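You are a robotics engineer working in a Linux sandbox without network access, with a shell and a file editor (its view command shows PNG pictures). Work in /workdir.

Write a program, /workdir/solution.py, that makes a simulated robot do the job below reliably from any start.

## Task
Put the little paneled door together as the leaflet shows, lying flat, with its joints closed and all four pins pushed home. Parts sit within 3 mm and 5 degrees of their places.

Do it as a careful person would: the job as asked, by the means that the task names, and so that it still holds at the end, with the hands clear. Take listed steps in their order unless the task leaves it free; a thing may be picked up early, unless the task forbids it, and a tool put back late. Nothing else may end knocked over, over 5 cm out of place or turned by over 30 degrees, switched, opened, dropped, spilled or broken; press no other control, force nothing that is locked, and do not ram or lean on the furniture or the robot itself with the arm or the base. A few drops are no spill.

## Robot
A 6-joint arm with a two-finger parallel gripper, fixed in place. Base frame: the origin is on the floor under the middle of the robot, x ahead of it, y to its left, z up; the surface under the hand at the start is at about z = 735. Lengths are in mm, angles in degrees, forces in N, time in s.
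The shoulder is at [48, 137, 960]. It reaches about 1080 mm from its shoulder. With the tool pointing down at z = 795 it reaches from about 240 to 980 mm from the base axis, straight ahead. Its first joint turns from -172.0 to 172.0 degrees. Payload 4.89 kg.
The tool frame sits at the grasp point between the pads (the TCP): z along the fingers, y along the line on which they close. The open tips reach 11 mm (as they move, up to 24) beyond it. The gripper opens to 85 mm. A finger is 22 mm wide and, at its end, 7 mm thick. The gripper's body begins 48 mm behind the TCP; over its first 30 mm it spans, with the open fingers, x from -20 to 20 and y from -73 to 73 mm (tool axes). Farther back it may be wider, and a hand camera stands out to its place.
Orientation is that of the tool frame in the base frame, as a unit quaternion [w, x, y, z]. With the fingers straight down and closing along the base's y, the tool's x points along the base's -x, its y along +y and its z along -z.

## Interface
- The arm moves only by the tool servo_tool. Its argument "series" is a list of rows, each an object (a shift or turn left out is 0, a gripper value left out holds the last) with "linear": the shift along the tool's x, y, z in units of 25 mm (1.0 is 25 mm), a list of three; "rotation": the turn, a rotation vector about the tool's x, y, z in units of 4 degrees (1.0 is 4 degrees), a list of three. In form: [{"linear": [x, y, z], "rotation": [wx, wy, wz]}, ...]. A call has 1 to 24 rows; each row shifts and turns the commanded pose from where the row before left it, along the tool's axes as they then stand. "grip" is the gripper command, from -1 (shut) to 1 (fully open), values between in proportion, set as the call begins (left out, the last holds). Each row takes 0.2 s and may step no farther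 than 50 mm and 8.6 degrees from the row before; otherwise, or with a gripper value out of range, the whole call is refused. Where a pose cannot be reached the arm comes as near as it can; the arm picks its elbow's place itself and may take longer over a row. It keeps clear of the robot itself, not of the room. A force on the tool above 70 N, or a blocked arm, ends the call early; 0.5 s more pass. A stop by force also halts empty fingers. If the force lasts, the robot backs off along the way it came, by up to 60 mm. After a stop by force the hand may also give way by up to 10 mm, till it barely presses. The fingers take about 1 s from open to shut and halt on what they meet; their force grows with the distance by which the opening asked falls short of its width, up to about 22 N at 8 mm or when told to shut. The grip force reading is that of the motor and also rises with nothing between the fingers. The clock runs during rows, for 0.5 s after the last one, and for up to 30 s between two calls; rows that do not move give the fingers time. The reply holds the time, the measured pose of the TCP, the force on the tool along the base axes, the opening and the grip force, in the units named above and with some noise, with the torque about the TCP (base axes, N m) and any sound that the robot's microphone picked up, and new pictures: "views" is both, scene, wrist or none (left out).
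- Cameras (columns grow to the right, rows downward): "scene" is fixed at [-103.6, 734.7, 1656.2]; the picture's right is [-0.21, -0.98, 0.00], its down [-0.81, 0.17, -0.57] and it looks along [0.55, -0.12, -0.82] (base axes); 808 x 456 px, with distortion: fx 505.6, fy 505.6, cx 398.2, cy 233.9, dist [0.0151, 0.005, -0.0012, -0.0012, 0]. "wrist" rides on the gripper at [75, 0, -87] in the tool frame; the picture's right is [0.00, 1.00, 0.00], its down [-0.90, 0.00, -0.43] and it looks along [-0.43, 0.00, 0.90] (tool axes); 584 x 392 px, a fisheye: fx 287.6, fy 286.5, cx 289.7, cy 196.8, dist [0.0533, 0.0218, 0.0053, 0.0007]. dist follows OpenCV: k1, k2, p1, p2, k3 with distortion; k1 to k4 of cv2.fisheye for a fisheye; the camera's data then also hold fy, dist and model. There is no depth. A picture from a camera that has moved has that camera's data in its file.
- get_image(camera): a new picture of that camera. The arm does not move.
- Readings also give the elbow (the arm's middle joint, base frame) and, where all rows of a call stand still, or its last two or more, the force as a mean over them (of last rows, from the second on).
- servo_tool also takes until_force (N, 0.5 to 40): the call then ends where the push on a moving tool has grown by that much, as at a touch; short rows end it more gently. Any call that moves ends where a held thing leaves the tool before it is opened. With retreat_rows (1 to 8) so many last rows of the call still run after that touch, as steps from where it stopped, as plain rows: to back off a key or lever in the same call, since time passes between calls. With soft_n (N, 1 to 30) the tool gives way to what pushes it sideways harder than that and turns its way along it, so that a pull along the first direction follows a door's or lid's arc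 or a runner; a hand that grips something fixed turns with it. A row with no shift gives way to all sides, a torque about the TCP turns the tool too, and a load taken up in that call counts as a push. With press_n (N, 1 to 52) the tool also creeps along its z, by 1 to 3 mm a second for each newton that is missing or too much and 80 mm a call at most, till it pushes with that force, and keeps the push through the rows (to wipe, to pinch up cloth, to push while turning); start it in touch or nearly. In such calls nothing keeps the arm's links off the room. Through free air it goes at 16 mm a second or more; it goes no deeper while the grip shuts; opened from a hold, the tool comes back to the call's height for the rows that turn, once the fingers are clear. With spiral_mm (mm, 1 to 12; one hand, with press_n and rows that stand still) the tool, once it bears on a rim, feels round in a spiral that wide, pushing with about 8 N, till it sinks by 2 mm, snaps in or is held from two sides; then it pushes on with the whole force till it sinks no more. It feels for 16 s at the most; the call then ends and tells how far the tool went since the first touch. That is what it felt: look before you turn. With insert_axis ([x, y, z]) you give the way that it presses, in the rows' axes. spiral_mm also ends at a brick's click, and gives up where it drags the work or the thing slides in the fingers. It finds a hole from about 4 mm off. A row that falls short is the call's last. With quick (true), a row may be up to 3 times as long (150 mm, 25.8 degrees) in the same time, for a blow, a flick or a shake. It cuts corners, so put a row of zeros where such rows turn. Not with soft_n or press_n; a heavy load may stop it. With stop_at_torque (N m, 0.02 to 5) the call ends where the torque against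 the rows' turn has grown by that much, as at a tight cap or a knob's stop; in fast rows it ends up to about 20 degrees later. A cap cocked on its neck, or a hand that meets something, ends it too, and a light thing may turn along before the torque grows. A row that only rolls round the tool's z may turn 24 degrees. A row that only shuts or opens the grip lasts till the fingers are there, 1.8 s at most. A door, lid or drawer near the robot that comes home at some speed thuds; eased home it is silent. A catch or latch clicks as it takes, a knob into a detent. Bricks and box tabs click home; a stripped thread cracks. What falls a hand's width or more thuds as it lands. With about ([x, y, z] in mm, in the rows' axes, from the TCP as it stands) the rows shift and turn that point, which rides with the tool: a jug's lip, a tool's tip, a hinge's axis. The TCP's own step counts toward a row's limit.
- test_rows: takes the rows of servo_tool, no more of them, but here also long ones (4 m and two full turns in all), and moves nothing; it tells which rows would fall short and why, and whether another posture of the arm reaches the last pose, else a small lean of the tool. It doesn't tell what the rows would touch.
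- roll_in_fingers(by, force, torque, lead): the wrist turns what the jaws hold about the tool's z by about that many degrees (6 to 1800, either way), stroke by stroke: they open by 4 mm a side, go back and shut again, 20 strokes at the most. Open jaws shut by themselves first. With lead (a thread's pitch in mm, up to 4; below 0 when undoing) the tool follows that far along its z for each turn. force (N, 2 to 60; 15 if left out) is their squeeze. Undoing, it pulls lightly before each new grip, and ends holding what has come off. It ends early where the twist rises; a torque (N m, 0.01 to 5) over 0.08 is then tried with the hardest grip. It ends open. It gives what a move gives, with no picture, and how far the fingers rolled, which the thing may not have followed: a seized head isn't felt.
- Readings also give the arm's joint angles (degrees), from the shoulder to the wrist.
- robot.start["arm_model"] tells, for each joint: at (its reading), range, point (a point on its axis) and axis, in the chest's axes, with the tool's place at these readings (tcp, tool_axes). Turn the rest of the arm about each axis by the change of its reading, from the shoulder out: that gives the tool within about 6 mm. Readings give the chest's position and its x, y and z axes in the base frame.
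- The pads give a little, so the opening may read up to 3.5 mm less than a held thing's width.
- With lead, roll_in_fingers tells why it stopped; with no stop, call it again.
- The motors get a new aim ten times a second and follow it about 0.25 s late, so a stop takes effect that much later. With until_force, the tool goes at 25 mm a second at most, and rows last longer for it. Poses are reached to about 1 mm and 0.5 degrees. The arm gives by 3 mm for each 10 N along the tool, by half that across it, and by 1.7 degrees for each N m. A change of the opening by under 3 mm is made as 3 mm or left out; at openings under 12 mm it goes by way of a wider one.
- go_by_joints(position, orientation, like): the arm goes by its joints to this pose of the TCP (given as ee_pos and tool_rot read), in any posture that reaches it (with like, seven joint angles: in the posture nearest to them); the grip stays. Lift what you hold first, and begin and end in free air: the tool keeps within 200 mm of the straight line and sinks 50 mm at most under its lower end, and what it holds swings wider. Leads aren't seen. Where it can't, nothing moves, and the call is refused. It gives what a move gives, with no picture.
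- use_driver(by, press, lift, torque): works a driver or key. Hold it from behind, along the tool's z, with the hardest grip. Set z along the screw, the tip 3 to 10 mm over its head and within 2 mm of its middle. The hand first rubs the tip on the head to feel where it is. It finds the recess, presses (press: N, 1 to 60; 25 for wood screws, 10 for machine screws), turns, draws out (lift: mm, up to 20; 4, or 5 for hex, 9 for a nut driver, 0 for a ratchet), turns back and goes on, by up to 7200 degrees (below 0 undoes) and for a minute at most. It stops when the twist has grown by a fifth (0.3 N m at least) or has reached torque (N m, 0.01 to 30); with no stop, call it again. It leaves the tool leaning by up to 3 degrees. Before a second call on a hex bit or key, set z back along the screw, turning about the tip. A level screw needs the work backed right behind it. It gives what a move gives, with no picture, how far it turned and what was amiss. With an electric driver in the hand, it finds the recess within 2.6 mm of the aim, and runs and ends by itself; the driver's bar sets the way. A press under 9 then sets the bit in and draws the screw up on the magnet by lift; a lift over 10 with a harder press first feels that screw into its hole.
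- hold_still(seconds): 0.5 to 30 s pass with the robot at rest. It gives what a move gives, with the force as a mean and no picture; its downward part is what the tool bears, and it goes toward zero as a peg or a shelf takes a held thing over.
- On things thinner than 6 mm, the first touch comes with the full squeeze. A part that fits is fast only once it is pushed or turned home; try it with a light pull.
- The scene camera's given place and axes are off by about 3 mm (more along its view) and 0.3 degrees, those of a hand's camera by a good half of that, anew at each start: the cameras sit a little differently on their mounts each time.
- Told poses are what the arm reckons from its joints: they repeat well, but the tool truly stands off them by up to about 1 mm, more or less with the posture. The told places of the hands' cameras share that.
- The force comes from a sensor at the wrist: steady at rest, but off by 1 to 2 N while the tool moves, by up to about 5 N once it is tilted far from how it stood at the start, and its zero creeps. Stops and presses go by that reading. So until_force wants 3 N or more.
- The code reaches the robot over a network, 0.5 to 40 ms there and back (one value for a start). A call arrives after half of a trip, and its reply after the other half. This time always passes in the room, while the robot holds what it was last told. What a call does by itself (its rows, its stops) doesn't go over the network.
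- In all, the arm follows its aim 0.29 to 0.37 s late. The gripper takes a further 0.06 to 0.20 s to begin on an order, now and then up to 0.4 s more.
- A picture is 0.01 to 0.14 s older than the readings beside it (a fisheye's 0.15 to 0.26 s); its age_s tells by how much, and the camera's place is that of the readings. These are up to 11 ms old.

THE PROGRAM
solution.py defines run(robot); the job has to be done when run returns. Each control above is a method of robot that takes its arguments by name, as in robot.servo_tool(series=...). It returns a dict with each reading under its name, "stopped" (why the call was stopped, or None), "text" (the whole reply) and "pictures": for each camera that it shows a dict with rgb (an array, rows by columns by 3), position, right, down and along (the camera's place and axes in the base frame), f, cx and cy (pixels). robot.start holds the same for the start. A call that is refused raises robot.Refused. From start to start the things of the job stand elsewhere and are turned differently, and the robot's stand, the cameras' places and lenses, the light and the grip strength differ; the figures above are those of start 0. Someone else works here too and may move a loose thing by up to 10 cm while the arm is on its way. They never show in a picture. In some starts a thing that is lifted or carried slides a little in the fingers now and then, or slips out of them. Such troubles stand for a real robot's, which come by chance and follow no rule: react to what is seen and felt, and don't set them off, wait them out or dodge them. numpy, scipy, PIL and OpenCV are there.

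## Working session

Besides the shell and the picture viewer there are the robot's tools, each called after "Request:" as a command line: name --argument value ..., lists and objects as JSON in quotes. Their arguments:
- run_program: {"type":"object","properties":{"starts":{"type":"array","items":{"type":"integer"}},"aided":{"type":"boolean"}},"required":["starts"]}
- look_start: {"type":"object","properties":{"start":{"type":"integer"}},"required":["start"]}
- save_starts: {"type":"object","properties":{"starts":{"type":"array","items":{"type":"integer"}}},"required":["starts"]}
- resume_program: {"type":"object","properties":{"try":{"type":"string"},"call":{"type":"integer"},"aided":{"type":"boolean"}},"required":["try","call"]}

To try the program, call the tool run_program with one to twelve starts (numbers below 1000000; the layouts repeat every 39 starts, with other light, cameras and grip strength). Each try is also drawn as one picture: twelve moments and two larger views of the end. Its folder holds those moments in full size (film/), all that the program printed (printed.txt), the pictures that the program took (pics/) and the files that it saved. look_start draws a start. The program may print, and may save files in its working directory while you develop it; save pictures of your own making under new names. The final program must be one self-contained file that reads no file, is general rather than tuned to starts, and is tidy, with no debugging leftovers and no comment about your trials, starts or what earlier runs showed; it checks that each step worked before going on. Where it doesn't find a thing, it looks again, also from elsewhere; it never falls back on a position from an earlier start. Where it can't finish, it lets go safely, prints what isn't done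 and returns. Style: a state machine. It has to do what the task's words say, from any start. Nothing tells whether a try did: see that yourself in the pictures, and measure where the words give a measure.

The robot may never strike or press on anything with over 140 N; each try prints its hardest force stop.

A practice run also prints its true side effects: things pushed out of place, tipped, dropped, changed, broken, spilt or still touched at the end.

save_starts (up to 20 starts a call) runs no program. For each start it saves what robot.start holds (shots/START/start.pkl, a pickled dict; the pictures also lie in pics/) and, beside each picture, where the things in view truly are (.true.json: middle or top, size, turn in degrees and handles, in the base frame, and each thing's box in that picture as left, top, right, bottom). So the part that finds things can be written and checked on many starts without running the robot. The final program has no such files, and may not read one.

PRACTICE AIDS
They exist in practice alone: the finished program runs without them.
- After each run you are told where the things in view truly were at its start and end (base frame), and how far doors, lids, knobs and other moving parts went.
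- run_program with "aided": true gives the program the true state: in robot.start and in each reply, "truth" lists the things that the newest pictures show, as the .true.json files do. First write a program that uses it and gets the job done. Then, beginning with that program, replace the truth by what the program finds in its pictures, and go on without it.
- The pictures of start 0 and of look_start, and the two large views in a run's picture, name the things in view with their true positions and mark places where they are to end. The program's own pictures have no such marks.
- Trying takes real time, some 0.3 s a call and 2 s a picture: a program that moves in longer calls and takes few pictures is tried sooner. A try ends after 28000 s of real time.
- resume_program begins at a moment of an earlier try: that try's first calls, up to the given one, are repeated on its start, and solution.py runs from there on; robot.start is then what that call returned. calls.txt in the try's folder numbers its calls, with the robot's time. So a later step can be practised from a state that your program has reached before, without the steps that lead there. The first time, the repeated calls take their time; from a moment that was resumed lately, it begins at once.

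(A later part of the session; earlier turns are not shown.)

```bash
cd /workdir; cat src/50_bench.py
```

```text
# ----------------------------------------------------------------------------------------------
# What is known of the bench
# ----------------------------------------------------------------------------------------------

BENCH_HEIGHT = 735.0
CLUTTER_HEIGHT = 48.0
UNLIKELY, LIKELY, CERTAIN, PLAIN = 0.35, 0.6, 0.75, 0.86
BADGE_WEIGHTS = {"brass": 1.5, "walnut": 0.5}


class Chart:
    """A grid on the bench, onto which the layers of several pictures are laid."""

    def __init__(self, frame, x, y, pitch):
        self.frame, self.pitch = frame, pitch
        self.corner = np.array([x[0], y[0]], float)
        ticks = [np.arange(low, high, pitch) for low, high in (x, y)]
        self.points = frame(np.stack(np.meshgrid(*ticks, [0.0], indexing="ij"), -1)[:, :, 0])

    def cells(self, points):
        """Points as (column, row) of the grid, the way View.read takes them."""
        return ((self.frame.local(points)[..., :2] - self.corner) / self.pitch)[..., ::-1]

    def layers(self, views, names, height, hiding=(), unseen=0.0):
        """The layers at that height; steep and near sights count most, those of hiding things not at all.

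        Spots that no picture shows get the value unseen.
        """
        points = self.points + height * UP
        sums, weights = np.full((len(names), *points.shape[:2]), 1e-3 * unseen), 1e-3
        for view in views:
            clear = view.clear.copy()
            for thing in hiding:
                for solid in thing.kind.bodies:
                    view.paint(clear, thing.pose(solid.points), 0.0, rim=2)
            pixels, sight = view.project(points), view.frame.p - points
            weight = view.read(clear, pixels) * (sight[..., 2] / norm(sight)) ** 2 * 300 / norm(sight)
            sums += [weight * view.read(view.layers[name], pixels) for name in names]
            weights = weights + weight
        return dict(zip(names, (sums / weights).astype(np.float32)))

    def distances(self, free):
        """How far each cell is from the nearest one that is not free."""
        return np.minimum(cv2.distanceTransform(free, cv2.DIST_L2, 5), 500) * self.pitch

    def peaks(self, score, least, apart, count):
        """The cells of the highest scores, best first."""
        score = score.copy()
        for _ in range(count):
            row, column = np.unravel_index(np.argmax(score), score.shape)
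            if score[row, column] < least:
                return
            cv2.circle(score, (int(column), int(row)), int(apart / self.pitch), -1.0, -1)
            yield row, column

    def matches(self, kind, layers, count=6):
        """The level poses at which a kind's shape fits the layers best."""
        span = np.ceil((norm(kind.size[:2]) + 9) / self.pitch) * self.pitch
        ticks = np.arange(-span, span + 0.1, self.pitch)
        grid = np.stack(np.meshgrid(ticks, ticks, [THICKNESS / 2], indexing="ij"), -1)[:, :, 0]
        main = kind.marks[0][0]
        badges = [mark for mark in kind.marks if mark[0] in BADGE_WEIGHTS]
        yaws = np.arange(0, kind.symmetry if badges else min(kind.symmetry, 180), 4.0)
        best, best_yaw = np.full(self.points.shape[:2], -1.0, np.float32), 0.0
        for yaw in yaws:
            distance = Thing(kind, flat(0, 0, 0, yaw)).distance(grid)
            inside, outside = distance < -1, (distance > 3) & (distance < 9)
            score = cv2.filter2D(layers[main], -1, inside / inside.sum() - outside / outside.sum())
            for name, points in badges:
                kernel = np.zeros(inside.shape)
                cells = np.rint((points @ about_z(yaw).T + span)[:, :2] / self.pitch).astype(int)
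                np.add.at(kernel, tuple(cells.T), 1 / len(cells))
                score += BADGE_WEIGHTS[name] * (cv2.filter2D(layers[name], -1, kernel) - 0.6)
            best, best_yaw = np.maximum(best, score), np.where(score > best, yaw, best_yaw)
        return [Pose(self.points[cell], about_z(self.frame.yaw + best_yaw[cell]))
                for cell in self.peaks(best, 0.2, 16, count)]


def fitted(thing, views, others, spans=(7, 4, 2.5, 2.5), doubt=5.0):
    """Refines a guessed thing; gives its likeness and the thing."""
    refine(thing, views, others, spans, doubt)
    return likeness(thing, views, others) or 0.0, thing


def credible(score, thing):
    """Whether a close look has borne a thing out; a dark pin in a shadow shows less of its outline."""
    return (score or 0.0) >= (LIKELY if thing.kind is PIN else CERTAIN)


def best_of(scored):
    return max(scored, key=lambda pair: pair[0], default=(0.0, None))


def ranked(scored, least):
    return sorted((pair for pair in scored if pair[0] >= least), key=lambda pair: -pair[0])


def pin_pose(head, yaw, tilt):
    """A pin from the middle of its head, which is tilted from the upright towards yaw."""
    return Pose(head, rotation(tilt * about_z(yaw)[:, 1])) * flat(0, 0, -PIN_HEAD)


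class Bench:
    """The things on the bench, kept up to date from the pictures.

    home is the door's frame when its hinge stile lies against the batten.
    """

    def __init__(self):
        self.things = []
        self.mount = self.home = self.chart = self.leaflet = self.room = self.clutter = None

    def all(self, *kinds):
        return [thing for thing in self.things if thing.kind in kinds]

    def one(self, kind):
        return self.all(kind)[0]

    def besides(self, *things):
        return [thing for thing in self.things if thing not in things]

    def obstacles(self, *ignoring):
        return self.besides(*ignoring) + [self.leaflet] * (self.leaflet is not None)

    def loose(self):
        return [thing for thing in self.things if thing.kind not in (BATTEN, HOLDER) and not self.joined(thing)]

    def joined(self, thing):
        """Whether a thing is in the door, or partly in."""
        if thing.kind is PIN:
            return thing.socket is not None and thing.socket[0].kind is not HOLDER
        if thing.kind is HINGE_STILE:
            return thing.slot is not None or any(map(self.part_in, SLOTS))
        door = self.frame_of(KNOB_SLOT)
        return any(slot.lined_up(door, thing) and slot.error(door, thing)[1] < slot.run_up - 16 for slot in SLOTS)

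    def loose_pins(self):
        return [pin for pin in self.all(PIN) if not self.joined(pin)]

    def fallen(self):
        """The flat parts that do not lie flat on the bench."""
        return [thing for thing in self.things if thing.freedom is PERCHED or thing.upended]

    def doubtful(self):
        """What the last pictures hardly bore out; flat things are excused while a missing one may lie on them."""
        excused = any(kind is not PIN for kind in self.missing())
        return [thing for thing in self.besides(*self.all(BATTEN))
                if not thing.slot and (thing.likeness or 0) < PLAIN and (thing.kind is PIN or not excused)]

    def forget(self, *things):
        """Drops things from what is known, together with those that they hold; gives all of them."""
        gone = list(things)
        if any(thing.kind is HINGE_STILE for thing in gone):
            gone += [thing for thing in self.besides(*gone) if thing.slot]
        gone += [thing for thing in self.besides(*gone) if thing.socket and thing.socket[0] in gone]
        self.things = self.besides(*gone)
        return gone

    def missing(self):
        return [kind for kind, count in STOCK.items() for _ in range(count - len(self.all(kind, UPENDED.get(kind))))]

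    def frame_of(self, slot):
        """The frame that a slot is given in."""
        return next((stile.pose for stile in self.all(HINGE_STILE) if slot is not HINGE_SLOT), self.home)

    def part_in(self, slot):
        return next((thing for thing in self.things if thing.slot is slot), None)

    def pin_in(self, socket):
        return next((thing for thing in self.things if thing.socket == socket), None)

    def in_lane(self, slot, part):
        """The things, other than the door and the part, that are in the way into a slot."""
        frame = self.frame_of(slot)
        return [thing for thing in self.besides(part, *self.all(BATTEN)) if not self.joined(thing)
                and slot.lane.distance(frame.local(thing.bulk)).min() < (5 if thing.kind is PIN else 0)]

    def overtravel(self):
        """How far beyond its place a part is pushed, so that the batten is sure to stop the door."""
        return 3.5 + np.clip(-self.home.local(self.one(HINGE_STILE).pose.p)[1], 0.0, 30.0)

    def floor(self, point):
        """The height of the flat thing under a point, or of the bench."""
        foot = np.array([point[0], point[1], BENCH_HEIGHT])
        hits = [thing.entry(foot + 100 * UP, foot[None], thing.kind.solids)[0] for thing in self.besides(*self.all(PIN))]
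        return BENCH_HEIGHT + 100 * (1 - min([1.0] + hits))

    def clutter_gap(self, points, radii):
        if self.clutter is None:
            return np.inf
        cells = np.clip(self.chart.cells(points), 0, np.subtract(self.clutter.shape[::-1], 1))
        return (np.maximum(View.read(self.clutter, cells) - 1, points[:, 2] - BENCH_HEIGHT - CLUTTER_HEIGHT) - radii).min()

    def adopt(self, base):
        """Sets the work place by the batten, whose front faces the robot's base."""
        pose = self.one(BATTEN).pose
        self.home = pose * flat(0, 0, 0, 0 if pose.local(base)[1] < 0 else 180) * BATTEN_PLACE.inverse()
        self.one(BATTEN).pose = self.home * BATTEN_PLACE
        self.chart = Chart(self.home, (-450, 450), (-390, 230), 2.0)

    def update(self, views):
        """Fits the known things to new pictures; drops and returns those that are no longer there."""
        gone = []
        for thing in sorted(self.besides(*self.all(BATTEN)), key=lambda thing: list(STOCK).index(thing.kind.part)):
            if thing.socket:
                self.seat(thing, thing.socket)
            if thing.slot in INNER_SLOTS and self.closed():
                thing.pose = thing.slot.poses(self.frame_of(thing.slot))[0]
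            elif not self.follow(thing, views):
                gone.append(thing)
        gone = self.forget(*gone)
        self.note_slots()
        return gone

    def follow(self, thing, views):
        """Fits one thing anew where the pictures show it well; False if they show that it is gone."""
        others, before = self.besides(thing), thing.pose
        views = [view for view in views if view.looks_down_on(thing.middle)]
        thing.likeness = likeness(thing, views, others)
        if thing.likeness is None:
            return True
        score = fitted(thing, views, others, doubt=0.5 if thing.slot else 1.5)[0]
        if score >= max(LIKELY, thing.likeness - 0.1):
            thing.likeness = score
            if thing.kind is END_RAIL and thing.slot is None:
                self.orient(thing, views)
            if thing.freedom is LEANING:
                self.support(thing)
        else:
            thing.pose = before
        return max(score, thing.likeness) >= UNLIKELY

    def note_slots(self):
        """Marks the flat parts that sit in their places, and unmarks those that have left them."""
        if self.home is None or not self.all(HINGE_STILE):
            return
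        for slot in [HINGE_SLOT, KNOB_SLOT] + INNER_SLOTS:
            frame, part, slack = self.frame_of(slot), self.part_in(slot), 3.0 * self.locked(slot)
            if part and not slot.seats(frame, part, slack + 1.5):
                part.slot = None
            for thing in self.all(slot.kind):
                if thing.slot is None and slot.seats(frame, thing, slack):
                    thing.slot = slot

    def closed(self):
        """Whether the knob stile is on, or very nearly so."""
        return any(KNOB_SLOT.seats(self.frame_of(KNOB_SLOT), stile, slack=3.0) for stile in self.all(KNOB_STILE))

    def locked(self, slot):
        """Whether a pin or the knob stile holds the part in a slot, so that it cannot be a little way out."""
        pinned = [PINNED_SLOTS[pin.socket[1]] for pin in self.all(PIN) if pin.slot and pin.socket[0].kind is HINGE_STILE]
        return slot in pinned or (slot in INNER_SLOTS and self.closed())

    @staticmethod
    def seat(pin, socket):
        """Stands a pin in a hole, at the height that it has."""
        x, y, z = socket[0].mouth(socket[1])
        pin.pose, pin.socket, pin.freedom = flat(x, y, max(pin.pose.p[2], z - PIN_SHANK)), socket, SOCKETED

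    def support(self, pin):
        """Works out whether a pin lies, or stands on its head, on its tip or in a hole."""
        (x, y, z), floor = pin.middle, self.floor(pin.middle)
        if pin.pose.tilt > 160:
            pin.pose, pin.freedom = Pose([x, y, floor + PIN_LENGTH], rotation([180, 0, 0])), STANDING
        elif pin.freedom is LEANING:
            for tilt, height in PIN_RESTS:
                if abs(pin.pose.tilt - tilt) < 5.5 and abs(z - floor - height) < 3:
                    pin.pose = pin_pose([x, y, floor + height], pin.stance.yaw, tilt)
        elif pin.freedom is UPRIGHT:
            for owner in self.all(HINGE_STILE, KNOB_STILE, HOLDER):
                for index in range(len(owner.kind.holes)):
                    if norm((owner.mouth(index) - pin.pose.p)[:2]) < 5:
                        return self.seat(pin, (owner, index))
            if abs(pin.pose.p[2] - BENCH_HEIGHT) < 2.5:
                pin.pose, pin.freedom = flat(*pin.pose.p[:2], BENCH_HEIGHT), STANDING

    def orient(self, rail, views):
        rail.groove_evidence += groove_evidence(rail, views, self.besides(rail))
        if rail.groove_evidence < 0:
            rail.pose, rail.groove_evidence = rail.pose * flat(0, 0, 0, 180), -rail.groove_evidence

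    def search(self, views, least, kinds=tuple(STOCK)[:-1]):
        """Takes up the missing flat things that have that likeness, looking first at their places in the door."""
        for kind, guesses in itertools.product(kinds, (self.joined_parts, self.level_parts)):
            for score, thing in ranked(guesses(kind, views), least) if kind in self.missing() else ():
                self.admit(score, thing)
        for rail in self.all(END_RAIL):
            if rail.slot is None and rail.groove_evidence == 0:
                self.orient(rail, views)

    def has_room_for(self, thing):
        """Whether such a thing is still missing, and would be no deeper inside another one than a tenon is."""
        return thing.kind.part in self.missing() and not any(
            other.distance(thing.middle) < (5 if other.kind is thing.kind else -4) or thing.distance(other.middle) < -4
            for other in self.obstacles())

    def admit(self, score, thing):
        if self.has_room_for(thing):
            self.things.append(thing)
            thing.likeness = score
            self.note_slots()

    def joined_parts(self, kind, views):
        if kind is HINGE_STILE:
            return [self.fit_level(kind, self.home, views)] if self.home else []
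        places = [BATTEN_PLACE] * (kind is BATTEN) + [slot.pose for slot in SLOTS if slot.kind is kind]
        return [self.fit_level(kind, stile.pose * place, views) for stile in self.all(HINGE_STILE) for place in places]

    def shapes(self, kind, views, height, unseen):
        """The level poses at which the pictures show a kind's shape at that height, outside the known things."""
        hiding = self.obstacles(*self.all(BATTEN)) if kind is HINGE_STILE else self.obstacles()
        layers = self.chart.layers(views, list({name for name, _ in kind.marks}), height, hiding, unseen)
        turns = (0, 180) if kind.part is KNOB_STILE else (0,)
        return [pose * flat(0, 0, 0, turn) for pose in self.chart.matches(kind, layers) for turn in turns]

    def level_parts(self, kind, views):
        return [self.fit_level(kind, pose, views) for pose in self.shapes(kind, views, min(kind.size[2], THICKNESS), 0.0)]

    def perched_parts(self, kind, views):
        """Guesses at a part that rests on other things, aslant or flat."""
        slants = [Pose([0, 0, 23], rotation(turn)) for turn in ([22, 0, 0], [-22, 0, 0], [0, 16, 0], [0, -16, 0])]
        rests = {33: slants + [flat(0, 0, 18)], 48: [flat(0, 0, 33), flat(0, 0, 41)]}
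        return [self.fit_part(kind, pose * rest * flat(0, 0, -THICKNESS / 2), views)
                for height in rests for pose in self.shapes(kind, views, height, 0.5) for rest in rests[height]]

    def upended_parts(self, kind, views):
        """Guesses at a part that stands on its edge, or leans from there."""
        return [self.fit_part(UPENDED[kind], pose * Pose([0, 0, 22], rotation([roll, 0, 0])) * flat(0, 0, -20), views)
                for pose in (self.shapes(UPENDED[kind], views, 36, 0.5) if kind in UPENDED else ()) for roll in (0, 22, -22)]

    def fit_level(self, kind, pose, views):
        """Fits a thing that lies flat; a part of the door is judged among those that seem to be joined to it."""
        score, part = fitted(Thing(kind, pose), views, self.things)
        fellows = self.fellows(part, views)
        return fitted(part, views, self.things + fellows) if fellows else (score, part)

    def fellows(self, part, views):
        """The other parts and pins whose faces show at their places in the door, if that part is at its own."""
        stiles = [part] if part.kind is HINGE_STILE else self.all(HINGE_STILE)
        places = [(slot, stile.pose) for stile in stiles for slot in [HINGE_SLOT] + SLOTS]
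        others = [Thing(slot.kind, door * slot.pose) for slot, door in places if not slot.seats(door, part, slack=3.0)]
        if len(others) == len(places):
            return []
        others += [Thing(PIN, Pose(stile.mouth(index) - PIN_SHANK * UP)) for stile in others + [part]
                   if stile.kind in (HINGE_STILE, KNOB_STILE) for index in (0, 1)]
        return [other for other in others if mark_scores(other, views, [])[0][0] > LIKELY]

    def fit_part(self, kind, pose, views):
        """Fits a flat part freely, and lays it on the bench if that is where it comes out."""
        score, part = fitted(Thing(kind, pose, PERCHED), views, self.things, (12, 9, 6, 4, 2.5, 2.5), 12.0)
        if part.pose.tilt < 3 and part.pose.p[2] < BENCH_HEIGHT + 3:
            return self.fit_level(kind, flat(*part.pose.p[:2], BENCH_HEIGHT, part.pose.yaw), views)
        return score * (part.bulk[:, 2].min() > BENCH_HEIGHT - 5), part

    def guesses(self, kind, views, least):
        """Things of a kind that the pictures seem to show and that are not yet known, as (likeness, thing), best first."""
        ways = (self.joined_parts, self.level_parts, self.perched_parts, self.upended_parts)
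        found = self.pins(views) if kind is PIN else [guess for way in ways for guess in way(kind, views)]
        distinct = []
        for score, thing in ranked(found, least):
            if all(norm(thing.middle - other.middle) > 8 for _, other in distinct):
                distinct.append((score, thing))
        return distinct[:8]

    def pins(self, views):
        heights = (7.0, 17.0, 27.0, 37.0, 47.0)
        radius = norm(lattice(18, 18, (0, 0), self.chart.pitch)).reshape(19, 19)
        disc, around = radius < 6.5, (radius > 12) & (radius < 18)
        scores = [cv2.filter2D(self.chart.layers(views, ["walnut"], height, self.all(PIN))["walnut"], -1,
                               disc / disc.sum() - around / around.sum()) for height in heights]
        level = np.argmax(scores, 0)
        knobs = [thing.middle[:2] for thing in self.all(KNOB_STILE)]
        guesses = []
        for cell in self.chart.peaks(np.max(scores, 0), 0.3, 12, 16):
            head = self.chart.points[cell] + heights[level[cell]] * UP
            if all(norm(head[:2] - knob) > 22 for knob in knobs):
                guesses.append(self.fit_pin(head, views))
        return guesses

    def fit_pin(self, head, views):
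        """The best account of a pin whose head is seen near that point: upright, leaning, lying or on its head."""
        eyes = [view.frame.p - head for view in views if view.sample("walnut", head[None])[1][0]]
        sight = sum(eye / norm(eye) ** 3 for eye in eyes) + 1e-9 * UP

        def guess(z, yaw=0.0, tilt=0.0):
            return pin_pose(head + sight * (z - head[2]) / sight[2], yaw, tilt)

        def walnut(pose):
            samples = [view.sample("walnut", pose(lattice(0, 0, (2, 32), 3))) for view in views]
            return sum(values[seen].sum() for values, seen in samples)

        poses = [guess(z) for z in {BENCH_HEIGHT + PIN_HEAD, max(BENCH_HEIGHT + PIN_HEAD, head[2])}]
        score, pin = best_of(fitted(Thing(PIN, pose, UPRIGHT), views, self.things) for pose in poses)
        options = [(score * (pin.pose.p[2] > BENCH_HEIGHT - 4), pin)]
        ways = itertools.product({BENCH_HEIGHT, self.floor(head)}, ((40, 23.0), (84, 7.0), (178, 7.0)))
        for floor, (tilt, height) in ways if options[0][0] < 0.9 else ():
            pose = max((guess(floor + height, yaw, tilt) for yaw in range(0, 360, 15)), key=walnut)
            score, pin = fitted(Thing(PIN, pose, LEANING), views, self.things, (6, 5, 4, 3, 2.5, 2.5))
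            if pin.pose.tilt > 15:
                options.append((score - 0.08, pin))
        score, pin = best_of(options)
        self.support(pin)
        return score, pin

    def find_leaflet(self, views):
        """Finds the leaflet's bottom edge behind the batten, and then where the white ends on it."""
        def white(points):
            samples = [view.sample("white", points) for view in views]
            return sum((values - 0.4) * seen for values, seen in samples) / (0.5 + sum(seen for _, seen in samples))

        poses = [self.chart.frame * flat(0, y, 0, yaw) for y in range(50, 150, 3) for yaw in range(-10, 11)]
        above, before = (white(np.array([pose(lattice(120, (y, y), (z, z), 8)) for pose in poses]))
                         for y, z in ((2, 5.5), (-4, 0)))
        pose = poses[np.argmax((above - before).mean(1))]
        strip = lattice(450, (3, 3), (8, 8), 4)
        middle = strip[np.argmax(np.convolve(white(pose(strip)), np.ones(105), "same"))]
        score, leaflet = fitted(Thing(LEAFLET, pose * flat(middle[0], 0)), views, self.things)
        if score >= LIKELY:
            self.leaflet = leaflet

    def map_room(self, views):
        """Charts how far each spot is from the edge of the job's mat and from other people's things."""
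        layers = self.chart.layers(views, ["mat"], 0.0, self.things)
        square = np.ones((5, 5), np.uint8)
        green = cv2.morphologyEx((layers["mat"] > 0.5).astype(np.uint8), cv2.MORPH_OPEN, square)
        mat = cv2.fillConvexPoly(np.zeros_like(green), cv2.convexHull(cv2.findNonZero(green)), 1)
        foreign = self.chart.layers(views, ["foreign"], 12.0, self.obstacles())["foreign"] > 0.6
        foreign[:, :np.argmax(mat.mean(0) > 0.3) + 6] = False
        foreign = cv2.morphologyEx(foreign.astype(np.uint8), cv2.MORPH_OPEN, square)
        self.room, self.clutter = self.chart.distances(mat * (1 - foreign)), self.chart.distances(1 - foreign)
```

```bash
cd /workdir; cat src/60_planner.py
```

```text
# ----------------------------------------------------------------------------------------------
# Planning
# ----------------------------------------------------------------------------------------------

CARRY_HEIGHT = 56.0
HOVER = 90.0
TIPPING_ANGLE = 42.0
LEANS = (0, 8, -8, 16, -16, 24, -24, 32, -32)
WIDTHS = {END_RAIL: 40, MIDDLE_RAIL: 40, HINGE_STILE: 40, PANEL: 60, KNOB_STILE: 22, HOLDER: 76, PIN: 14}
WIDTHS.update(dict.fromkeys(UPENDED.values(), THICKNESS))


@functools.lru_cache(maxsize=None)
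def hand_spheres(opening, width):
    """Centres and radii of spheres that cover the hand, and the room that it closes through."""
    half, tip = opening / 2, tip_reach(opening)
    finger = np.vstack([lattice(11, (width / 2, half + 7.5), (tip - 38, tip), 5.6),
                        lattice(8, (half + 12.5, half + 12.5), (tip - 42, tip - 3), 5.6)])
    finger = np.vstack([np.c_[finger, np.zeros(len(finger))], [0, half + 15, tip - 52, 15], [0, half + 8, -55, 22]])
    body = [[0, 0, z, 43] for z in (-95, -140, -190)] + [[78, 0, -93, 25], [-48, 0, -95, 30]]
    spheres = np.vstack([finger, finger * [1, -1, 1, 1], body])
    return spheres[:, :3], spheres[:, 3]


def pinch(point, yaw, lean, width, floor):
    """The hand that has a point between its pads, with their lowest corner at the height floor."""
    sine, cosine, room = np.sin(np.radians(lean)), np.cos(np.radians(lean)), point[2] - floor
    from_side = min(11.0, 0.5 * room / (abs(sine) + 1e-9))
    from_tip = (room - from_side * abs(sine)) / cosine
    return Hand(point, yaw, lean).placing([np.sign(sine) * (11 - from_side), 0, tip_reach(width) - from_tip], point)


def setting(held, yaw, point, tilt=0.0):
    """The hand that sets a thing, held at that pose in the tool's frame, on a point: upright unless tilted."""
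    x, _, z = held.axes[:, 2]
    return Hand(point, yaw, wrap(np.degrees(np.arctan2(-x, -z)) + tilt)).placing(held.p, point)


def fingertip_height(hand, opening):
    return hand([[x, 0, tip_reach(opening)] for x in (-11, 11)])[:, 2].min()


class Target:
    """A pose to put a thing at; for a pin, socket is the hole that is there."""

    def __init__(self, pose, cost=0.0, socket=None):
        self.pose, self.cost, self.socket = pose, cost, socket

    @classmethod
    def hole(cls, owner, index):
        return cls(Pose(owner.mouth(index) - PIN_SHANK * UP, owner.pose.axes), socket=(owner, index))


class Grasp:
    """A way to take a thing.

    held is the thing's pose in the tool's frame, release the hand that puts it down at the
    target, and blockers are the things that must be moved first.  In a rough grasp the thing
    may turn as the fingers close.
    """

    def __init__(self, thing, hand, width, spare, cost, rough=False):
        self.thing, self.hand, self.width, self.rough = thing, hand, width, rough
        self.opening, self.cost = min(width + spare, FULL_OPENING), cost + (20 - spare) / 2
        self.stance, self.held = thing.stance, hand.inverse() * thing.pose
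        self.release = self.target = None
        self.blockers = []

    def releases(self, target):
        """The hands that bring the thing to a target.

        They lean an upended part until it falls on its back, and let a pin go early if the fingers are in the way.
        """
        pose = target.pose
        if self.thing.kind is not PIN:
            hand = setting(self.held, self.hand.turn + pose.yaw - self.stance.yaw, pose.p)
            if self.thing.upended:
                edge, cant = [0, THICKNESS / 2, 0], -TIPPING_ANGLE * np.cos(np.radians(hand.turn - pose.yaw))
                hand = Hand(hand.p, hand.turn, hand.lean, cant).placing(self.held(edge), pose(edge))
            return [hand]
        if self.rough:
            return [self.hand.carried(self.stance, flat(*pose([0, 0, PIN_HEAD]), pose.yaw))] * bool(pose.tilt > 15)
        surface = pose.p[2] + PIN_SHANK if target.socket else BENCH_HEIGHT
        ways = [(0, -pose.tilt), (180, pose.tilt)] if pose.tilt > 15 else [(turn, 0) for turn in range(0, 360, 30)]
        hands = [setting(self.held, pose.yaw + turn, pose.p, tilt) for turn, tilt in ways]
        early = [max(0.0, surface + 1.5 - fingertip_height(hand, self.width)) for hand in hands]
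        return [hand.shifted(by * UP) for hand, by in zip(hands, early) if by < PIN_SHANK - 8 and abs(hand.lean) < 66]


class Planner:
    """Chooses grasps, places and routes that the arm reaches without touching anything."""

    def __init__(self, bench, kinematics):
        self.bench, self.kinematics = bench, kinematics

    def gaps(self, hands, opening, width=None, ignoring=(), load=None):
        """The least gap of the hands, and of the points of a load, to each thing near them.

        The key None stands for the bench and for other people's things.
        """
        centres, radii = hand_spheres(round(opening), round(opening if width is None else width))
        if load is not None:
            centres, radii = np.vstack([centres, load]), np.r_[radii, np.zeros(len(load))]
        points = np.vstack([np.vstack([hand(centres), self.kinematics.wrist_points(hand)]) for hand in hands])
        radii = np.tile(np.r_[radii, 58, 58, 58], len(hands))
        lows = points[:, 2] - radii
        gaps = {None: min(lows[radii > 0].min() - BENCH_HEIGHT - 8, self.bench.clutter_gap(points, radii))}
        for thing in self.bench.obstacles(*ignoring):
            near = (lows < thing.bulk[:, 2].max() + 25) & (norm(points - thing.middle) - radii < norm(thing.kind.size) + 25)
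            if near.any():
                gaps[thing] = (thing.distance(points[near]) - radii[near]).min() - self.margin(thing)
        return gaps

    @staticmethod
    def margin(thing):
        return {PIN: 3.0, LEAFLET: 8.0}.get(thing.kind, 1.0)

    def works_at(self, hand):
        """Whether the arm reaches a hand, and the ways to it from above."""
        return all(map(self.kinematics.reaches, (hand, hand.backed(HOVER), hand.shifted(CARRY_HEIGHT * UP))))

    def strain(self, hand):
        stretch, roll = self.kinematics.solve(hand)
        return 0.2 * abs(hand.lean) + 0.02 * abs(roll) + 100 * max(0.0, stretch - 0.96)

    def judge(self, hand, opening, width, ignoring):
        """The cost of working at a hand, and what is in the way there."""
        approach = [hand.backed(back) for back in (0, 14, 35, HOVER)] + [hand.shifted(CARRY_HEIGHT * UP)]
        gaps = self.gaps(approach, opening, width, ignoring)
        cost = self.strain(hand) + sum(np.clip(7 - gap, 0, 7) ** 2 / 6 for gap in gaps.values())
        return cost, [thing for thing, gap in gaps.items() if gap < 0]

    @staticmethod
    def holds(thing):
        """The ways to hold a thing, wherever it is."""
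        kind, pose, width, stance = thing.kind, thing.pose, WIDTHS[thing.kind], thing.stance
        if kind is PIN and pose.tilt > 15:
            floors = {max(BENCH_HEIGHT + 2, round(thing.middle[2] - sink)) for sink in (8, 4.5)}
            ways = [(pose([0, 0, PIN_HEAD + 1]), turn, lean, floor, floor - min(floors))
                    for turn in ((0, 180) if thing.freedom is LEANING else range(0, 360, 30))
                    for lean in range(-64, 65, 8) for floor in floors]
        elif kind is PIN:
            ways = [(thing.middle, turn, lean, pose.p[2] + PIN_SHANK + 1.8 - sink * abs(lean), 0.5 * sink * abs(lean))
                    for turn in range(0, 360, 15) for lean in LEANS for sink in {0, 0.2 * (abs(lean) > 10)}]
        elif kind is KNOB_STILE:
            knob, slant = pose([0, 0, 36]), stance.local(stance.p + pose.axes[:, 2])
            ways = [(knob, turn, lean, knob[2] - 10 + 10 * norm(slant[:2]), 60 * abs(slant @ about_z(turn)[:, 1]))
                    for turn in range(0, 360, 15) for lean in LEANS]
        else:
            middle, floor = (33, 26) if thing.upended else (THICKNESS / 2, 3)
            beside_knob = 25 * (kind.part is KNOB_STILE)
            ways = [(pose([x, 0, middle]), turn, lean, pose([x, 0, floor])[2], 0.25 * abs(x))
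                    for x in (0, 10, -10, 20, -20, 30, -30) for turn in (0, 180) for lean in LEANS if abs(x) >= beside_knob]
        return [Grasp(thing, pinch(point, stance.yaw + turn, lean, width, floor), width, spare, cost)
                for point, turn, lean, floor, cost in ways for spare in (20, 10)]

    def rough_holds(self, pin):
        """Ways to take a fallen pin that cannot be taken squarely: from beside the door, or from far off."""
        grasps, ways = [], [(aside, 0) for aside in (0, 4, -4, 7.5, -7.5)] + [(0, lean) for lean in (16, 32, -32)]
        for turn, (aside, lean) in itertools.product(range(0, 360, 15), ways):
            frame = flat(*pin.middle, self.bench.home.yaw + turn) * flat(aside, 0)
            x, y, _ = frame.local(pin.bulk).T
            low, high = y[abs(x) < 13].min(), y[abs(x) < 13].max()
            hand = pinch(frame([0, (low + high) / 2, 0]), frame.yaw, lean, high - low, max(BENCH_HEIGHT + 2, frame.p[2] - 5))
            grasps.append(Grasp(pin, hand, high - low, 8, 130 + abs(aside), rough=True))
        return grasps

    def grasps(self, thing, fixed=()):
        """The grasps within reach that only loose parts may be in the way of, best first."""
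        movable = set(self.bench.loose()) - set(fixed)
        grasps = []
        for grasp in self.holds(thing) + (self.rough_holds(thing) if thing.freedom is LEANING else []):
            if self.works_at(grasp.hand):
                cost, grasp.blockers = self.judge(grasp.hand, grasp.opening, grasp.width, [thing])
                grasp.cost += cost + 60 * len(grasp.blockers)
                if movable.issuperset(grasp.blockers):
                    grasps.append(grasp)
        return sorted(grasps, key=lambda grasp: grasp.cost)

    def transfer(self, thing, targets, fixed=()):
        """The best grasp that also puts the thing at one of the targets, or None."""
        best, least = None, np.inf
        for grasp in self.grasps(thing, fixed) if targets else ():
            if grasp.cost + min(target.cost for target in targets) >= least:
                break
            cost = self.aim(grasp, targets, fixed, least - grasp.cost)
            if cost is not None:
                best, least = grasp, grasp.cost + cost
        return best

    def aim(self, grasp, targets, fixed, limit=np.inf):
        """Gives a grasp its best target and release; returns their cost, or None if none is under the limit."""
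        movable, best = set(self.bench.loose()) - set(fixed), None
        options = [(target.cost + self.strain(release), release, target) for target in targets
                   for release in grasp.releases(target) if self.kinematics.reaches(release)]
        for least, release, target in sorted(options, key=lambda option: option[0])[:12]:
            if least < limit and self.works_at(release):
                cost, in_way = self.judge(release, grasp.opening, grasp.width, [grasp.thing] + grasp.blockers)
                cost += target.cost + 60 * len(in_way)
                if movable.issuperset(in_way) and cost < limit:
                    best, limit = (release, target, grasp.blockers + in_way), cost
        if best is None:
            return None
        grasp.release, grasp.target, grasp.blockers = best
        return limit

    def free_room(self, things, slots=()):
        """A chart of how far each spot is from the things, the slots' lanes and the mat's edge."""
        bench, chart = self.bench, self.bench.chart
        free = np.ones(chart.points.shape[:2], np.uint8)
        outlines = [thing.pose(solid.points) for thing in things for solid in thing.kind.solids]
        for outline in outlines + [bench.home(slot.lane.points) for slot in slots]:
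            cv2.fillConvexPoly(free, cv2.convexHull(np.rint(chart.cells(outline)).astype(np.int32)), 0)
        return np.minimum(chart.distances(free), bench.room)

    def spots(self, thing, footprint, yaws, near, slots=SLOTS):
        """Level targets for a footprint on free mat beside the slots' lanes, if possible within near of the base."""
        chart, room = self.bench.chart, self.free_room(self.bench.obstacles(thing), slots)
        spots = chart.points[room > thing.kind.size[1] + 6][::23]
        spots = spots[chart.frame.local(spots)[:, 1] < 0]
        way = 0.01 * norm(spots - thing.pose.p) + 0.5 * np.clip(norm(spots[:, :2] - self.kinematics.base[:2]) - near, 0, None)
        targets = []
        for yaw in yaws:
            gap = View.read(room, chart.cells(spots[:, None] + footprint @ about_z(yaw).T)).min(1, initial=40.0)
            cost = np.clip(30 - gap, 0, None) ** 2 / 15 + way
            targets += [Target(flat(*spots[i], yaw), cost[i]) for i in np.argsort(cost)[:12:4] if gap[i] > 6]
        return targets

    def parking(self, thing):
        """Targets out of the way: for a pin the holder's holes, or else free mat.

        An end rail is laid across the arm, so that the wrist can take it from either end, and an
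        upended part gets room to be tipped over.
        """
        bench = self.bench
        if thing.kind is PIN:
            holes = [Target.hole(holder, index) for holder in bench.all(HOLDER) for index in range(len(HOLDER.holes))]
            return [hole for hole in holes if not bench.pin_in(hole.socket)] + [
                Target(spot.pose, spot.cost + 25) for spot in self.spots(thing, ring(0, 0, 0, 20), [0], 760)]
        length, width, _ = thing.kind.size
        if thing.upended:
            return self.spots(thing, face(length, (-15, 55), 0), np.arange(0, 360, 15), 800, slots=())
        footprint = np.vstack([face(length, width, 0), face(10, width + 16 * (thing.kind is not KNOB_STILE), 0)])
        yaws = [yaw for yaw in bench.home.yaw + np.arange(0, 360, 15) if thing.kind is not END_RAIL
                or abs(wrap(yaw - self.kinematics.bearing(bench.home.p), 180)) > 40]
        return self.spots(thing, footprint, yaws, 840)

    def layings(self, pin):
        """Targets at which a fallen pin lies so that it can be stood up from there."""
        targets, parking = [], self.parking(pin)
        footprint = np.vstack([ring(20, 0, 0, 24), face((20, 60), 15, 0)])
        spots = self.spots(pin, footprint, self.kinematics.bearing(pin.pose.p) + np.arange(120, 241, 20), 800)
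        for spot in sorted(spots, key=lambda spot: spot.cost):
            pose = spot.pose * Pose([0, 0, 7], rotation([0, 90, 0]))
            grasp = len(targets) < 5 and self.transfer(Thing(PIN, pose, LEANING), parking, self.bench.things)
            if grasp:
                targets.append(Target(pose, spot.cost + grasp.cost))
        return targets

    def shove(self, thing, way, distance, opening):
        """The hand whose fingertips just touch a flat part in order to push it, and what is in the way."""
        tips = hand_spheres(round(opening), round(opening))
        tips = tips[0][tips[1] == 0]
        best = (np.inf, None, [])
        for turn, lean in itertools.product((0, 180), LEANS):
            hand = pinch(thing.middle, heading(way) + turn, lean, opening, BENCH_HEIGHT + 3)
            backs = np.arange(thing.kind.size[0] + 40, 0, -0.25)
            touching = thing.distance(hand(tips)[None, hand(tips)[:, 2] < BENCH_HEIGHT + 45] - backs[:, None, None] * way)
            hand = hand.shifted(-backs[np.argmax(touching.min(1) < 0)] * way)
            stops = [hand.shifted(along * way) for along in np.linspace(-8, distance, 4)]
            if all(map(self.works_at, stops)):
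                costs, in_way = zip(*(self.judge(stop, opening, opening, [thing]) for stop in stops))
                in_way = list(dict.fromkeys(sum(in_way, [])))
                if set(self.bench.loose()).issuperset(in_way):
                    best = min(best, (max(costs) + 60 * len(in_way), hand, in_way), key=lambda option: option[0])
        return best[1:]

    def pressing(self, point):
        """The hand whose shut fingertips just touch a point from above."""
        hands = [Hand(point, self.bench.home.yaw + turn, lean).placing([10 * np.sign(lean), 0, tip_reach(0)], point)
                 for turn in range(0, 360, 30) for lean in LEANS]
        judged = [(self.judge(hand.shifted(6 * UP), 0, 0, []), hand) for hand in hands if self.works_at(hand)]
        free = [(cost, hand) for (cost, in_way), hand in judged if not in_way]
        if not free:
            raise Setback("a pin cannot be reached")
        return min(free, key=lambda option: option[0])[1]

    def route(self, start, goal, grasp=None):
        """Waypoints from one raised hand to another that keep clear of the leaflet, with a grasp's load or none."""
        frame, height, goal = self.bench.chart.frame, max(start.p[2], goal.p[2]), self.kinematics.unwound(goal)
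        hand = (grasp.width, None, [grasp.thing], grasp.held(grasp.thing.kind.bulk)) if grasp else (FULL_OPENING,)

        def drawn_in(stop, sideways):
            x, y, _ = frame.local(stop.p)
            p = frame([np.clip(x, -sideways, sideways), min(y, -150), 0])
            return Hand([p[0], p[1], height], stop.turn, stop.lean)

        def pulled(stop, distance, share):
            p = stop.p + distance * unit((self.kinematics.base - stop.p) * [1, 1, 0])
            return Hand([p[0], p[1], height], start.turn + share * (goal.turn - start.turn),
                        start.lean + share * (goal.lean - start.lean))

        def gap(stops):
            stops = [start] + [self.kinematics.unwound(stop) for stop in stops]
            hands = [between for a, b in zip(stops, stops[1:]) for between in line(a, b, 25)]
            if not all(map(self.kinematics.reaches, hands[:-1])):
                return -np.inf
            return min(self.gaps(hands, *hand).values())

        routes = self.detours(start, goal, grasp) if grasp else []
        routes += [[goal], [start.at_height(height), goal.at_height(height), goal],
                   [drawn_in(start, 400), goal], [drawn_in(goal, 400), goal],
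                   [drawn_in(start, 400), drawn_in(goal, 400), goal],
                   [drawn_in(start, 400), drawn_in(start, 0), drawn_in(goal, 0), drawn_in(goal, 400), goal]]
        routes += [[pulled(start, distance, share), pulled(goal, distance, 1 - share), goal]
                   for distance in (90, 180, 280) for share in (0.05, 0.3)]
        enough = min(6.0, *self.gaps([start, goal], *hand).values()) - 0.5
        return next((stops for stops in routes if gap(stops) >= enough), None) or max(routes, key=gap)

    def detours(self, start, goal, grasp, count=1500):
        """The routes by two stops that keep a load the most over free mat, and above all off standing pins."""
        kind, chart, others = grasp.thing.kind, self.bench.chart, self.bench.obstacles(grasp.thing)
        pins = [thing for thing in others if thing.freedom is STANDING and kind is not PIN]
        carried = start * grasp.held
        footprint = (ring(*carried.p, 18, 8) if kind is PIN else carried(face(*kind.size[:2], 0, 20))) - start.p
        ends = np.array([[*hand.p[:2], hand.turn, hand.lean] for hand in (start, goal)])
        random = np.random.default_rng(0)
        shares = np.sort(random.uniform(-0.4, 1.4, (count, 2, 2)).clip(0, 1), 1).repeat(2, 2)
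        stops = np.tile(ends[[0, 0, 0, 1]], (count, 1, 1))
        stops[:, 1:3] += shares * (ends[1] - ends[0])
        stops[:, 1:3, :2] += random.normal(0, 1, (count, 2, 2)) * random.uniform(0, 130, (count, 1, 1))
        legs = np.diff(stops, axis=1)
        passed = stops[:, :3, None] + np.linspace(0.05, 0.95, 10)[:, None] * legs[:, :, None]
        spots = ((passed[..., 0] + 1j * passed[..., 1])[..., None]
                 + np.exp(1j * np.radians(passed[..., 2:3] - start.turn)) * (footprint[:, 0] + 1j * footprint[:, 1]))
        cells = chart.cells(np.stack([spots.real, spots.imag, 0 * spots.real], -1))
        free, from_pins = (View.read(self.free_room(things), cells) for things in (others, pins))
        risk = 0.08 + ramp(free.min(-1), 14, 2) + 2 * (free < 2).mean(-1) + 3 * ramp(from_pins.min(-1), 20, 8)
        cost = (np.maximum(norm(legs[..., :2]) / 25, norm(legs[..., 2:]) / 7) * risk.mean(-1)).sum(1)
        height = max(start.p[2], goal.p[2])
        return [[Hand([x, y, height], turn, lean) for x, y, turn, lean in stops[i, 1:3]] + [goal]
                for i in np.argsort(cost)[:12]]

    def vantage(self, point, merit):
        """The hand for a close picture of a point whose camera has the greatest merit(eye)."""
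        hands = [Hand(point, yaw, lean).backed(distance) for yaw in range(0, 360, 20)
                 for lean in (-20, 0, 20, 35) for distance in (125, 170, 240)]
        hands = [hand for hand in hands if self.kinematics.reaches(hand)]
        hands.sort(key=lambda hand: 0.01 * self.strain(hand) - merit(hand(CAMERA_PLACE) - point))
        things = [thing for thing in self.bench.obstacles() if thing.distance(point) > 8]
        for hand in hands:
            if (min(self.gaps([hand], FULL_OPENING).values()) > 12
                    and all(thing.entry(hand(CAMERA_PLACE), point[None])[0] > 1 for thing in things)):
                return hand
        raise NoVantage("there is no place to look from")
```

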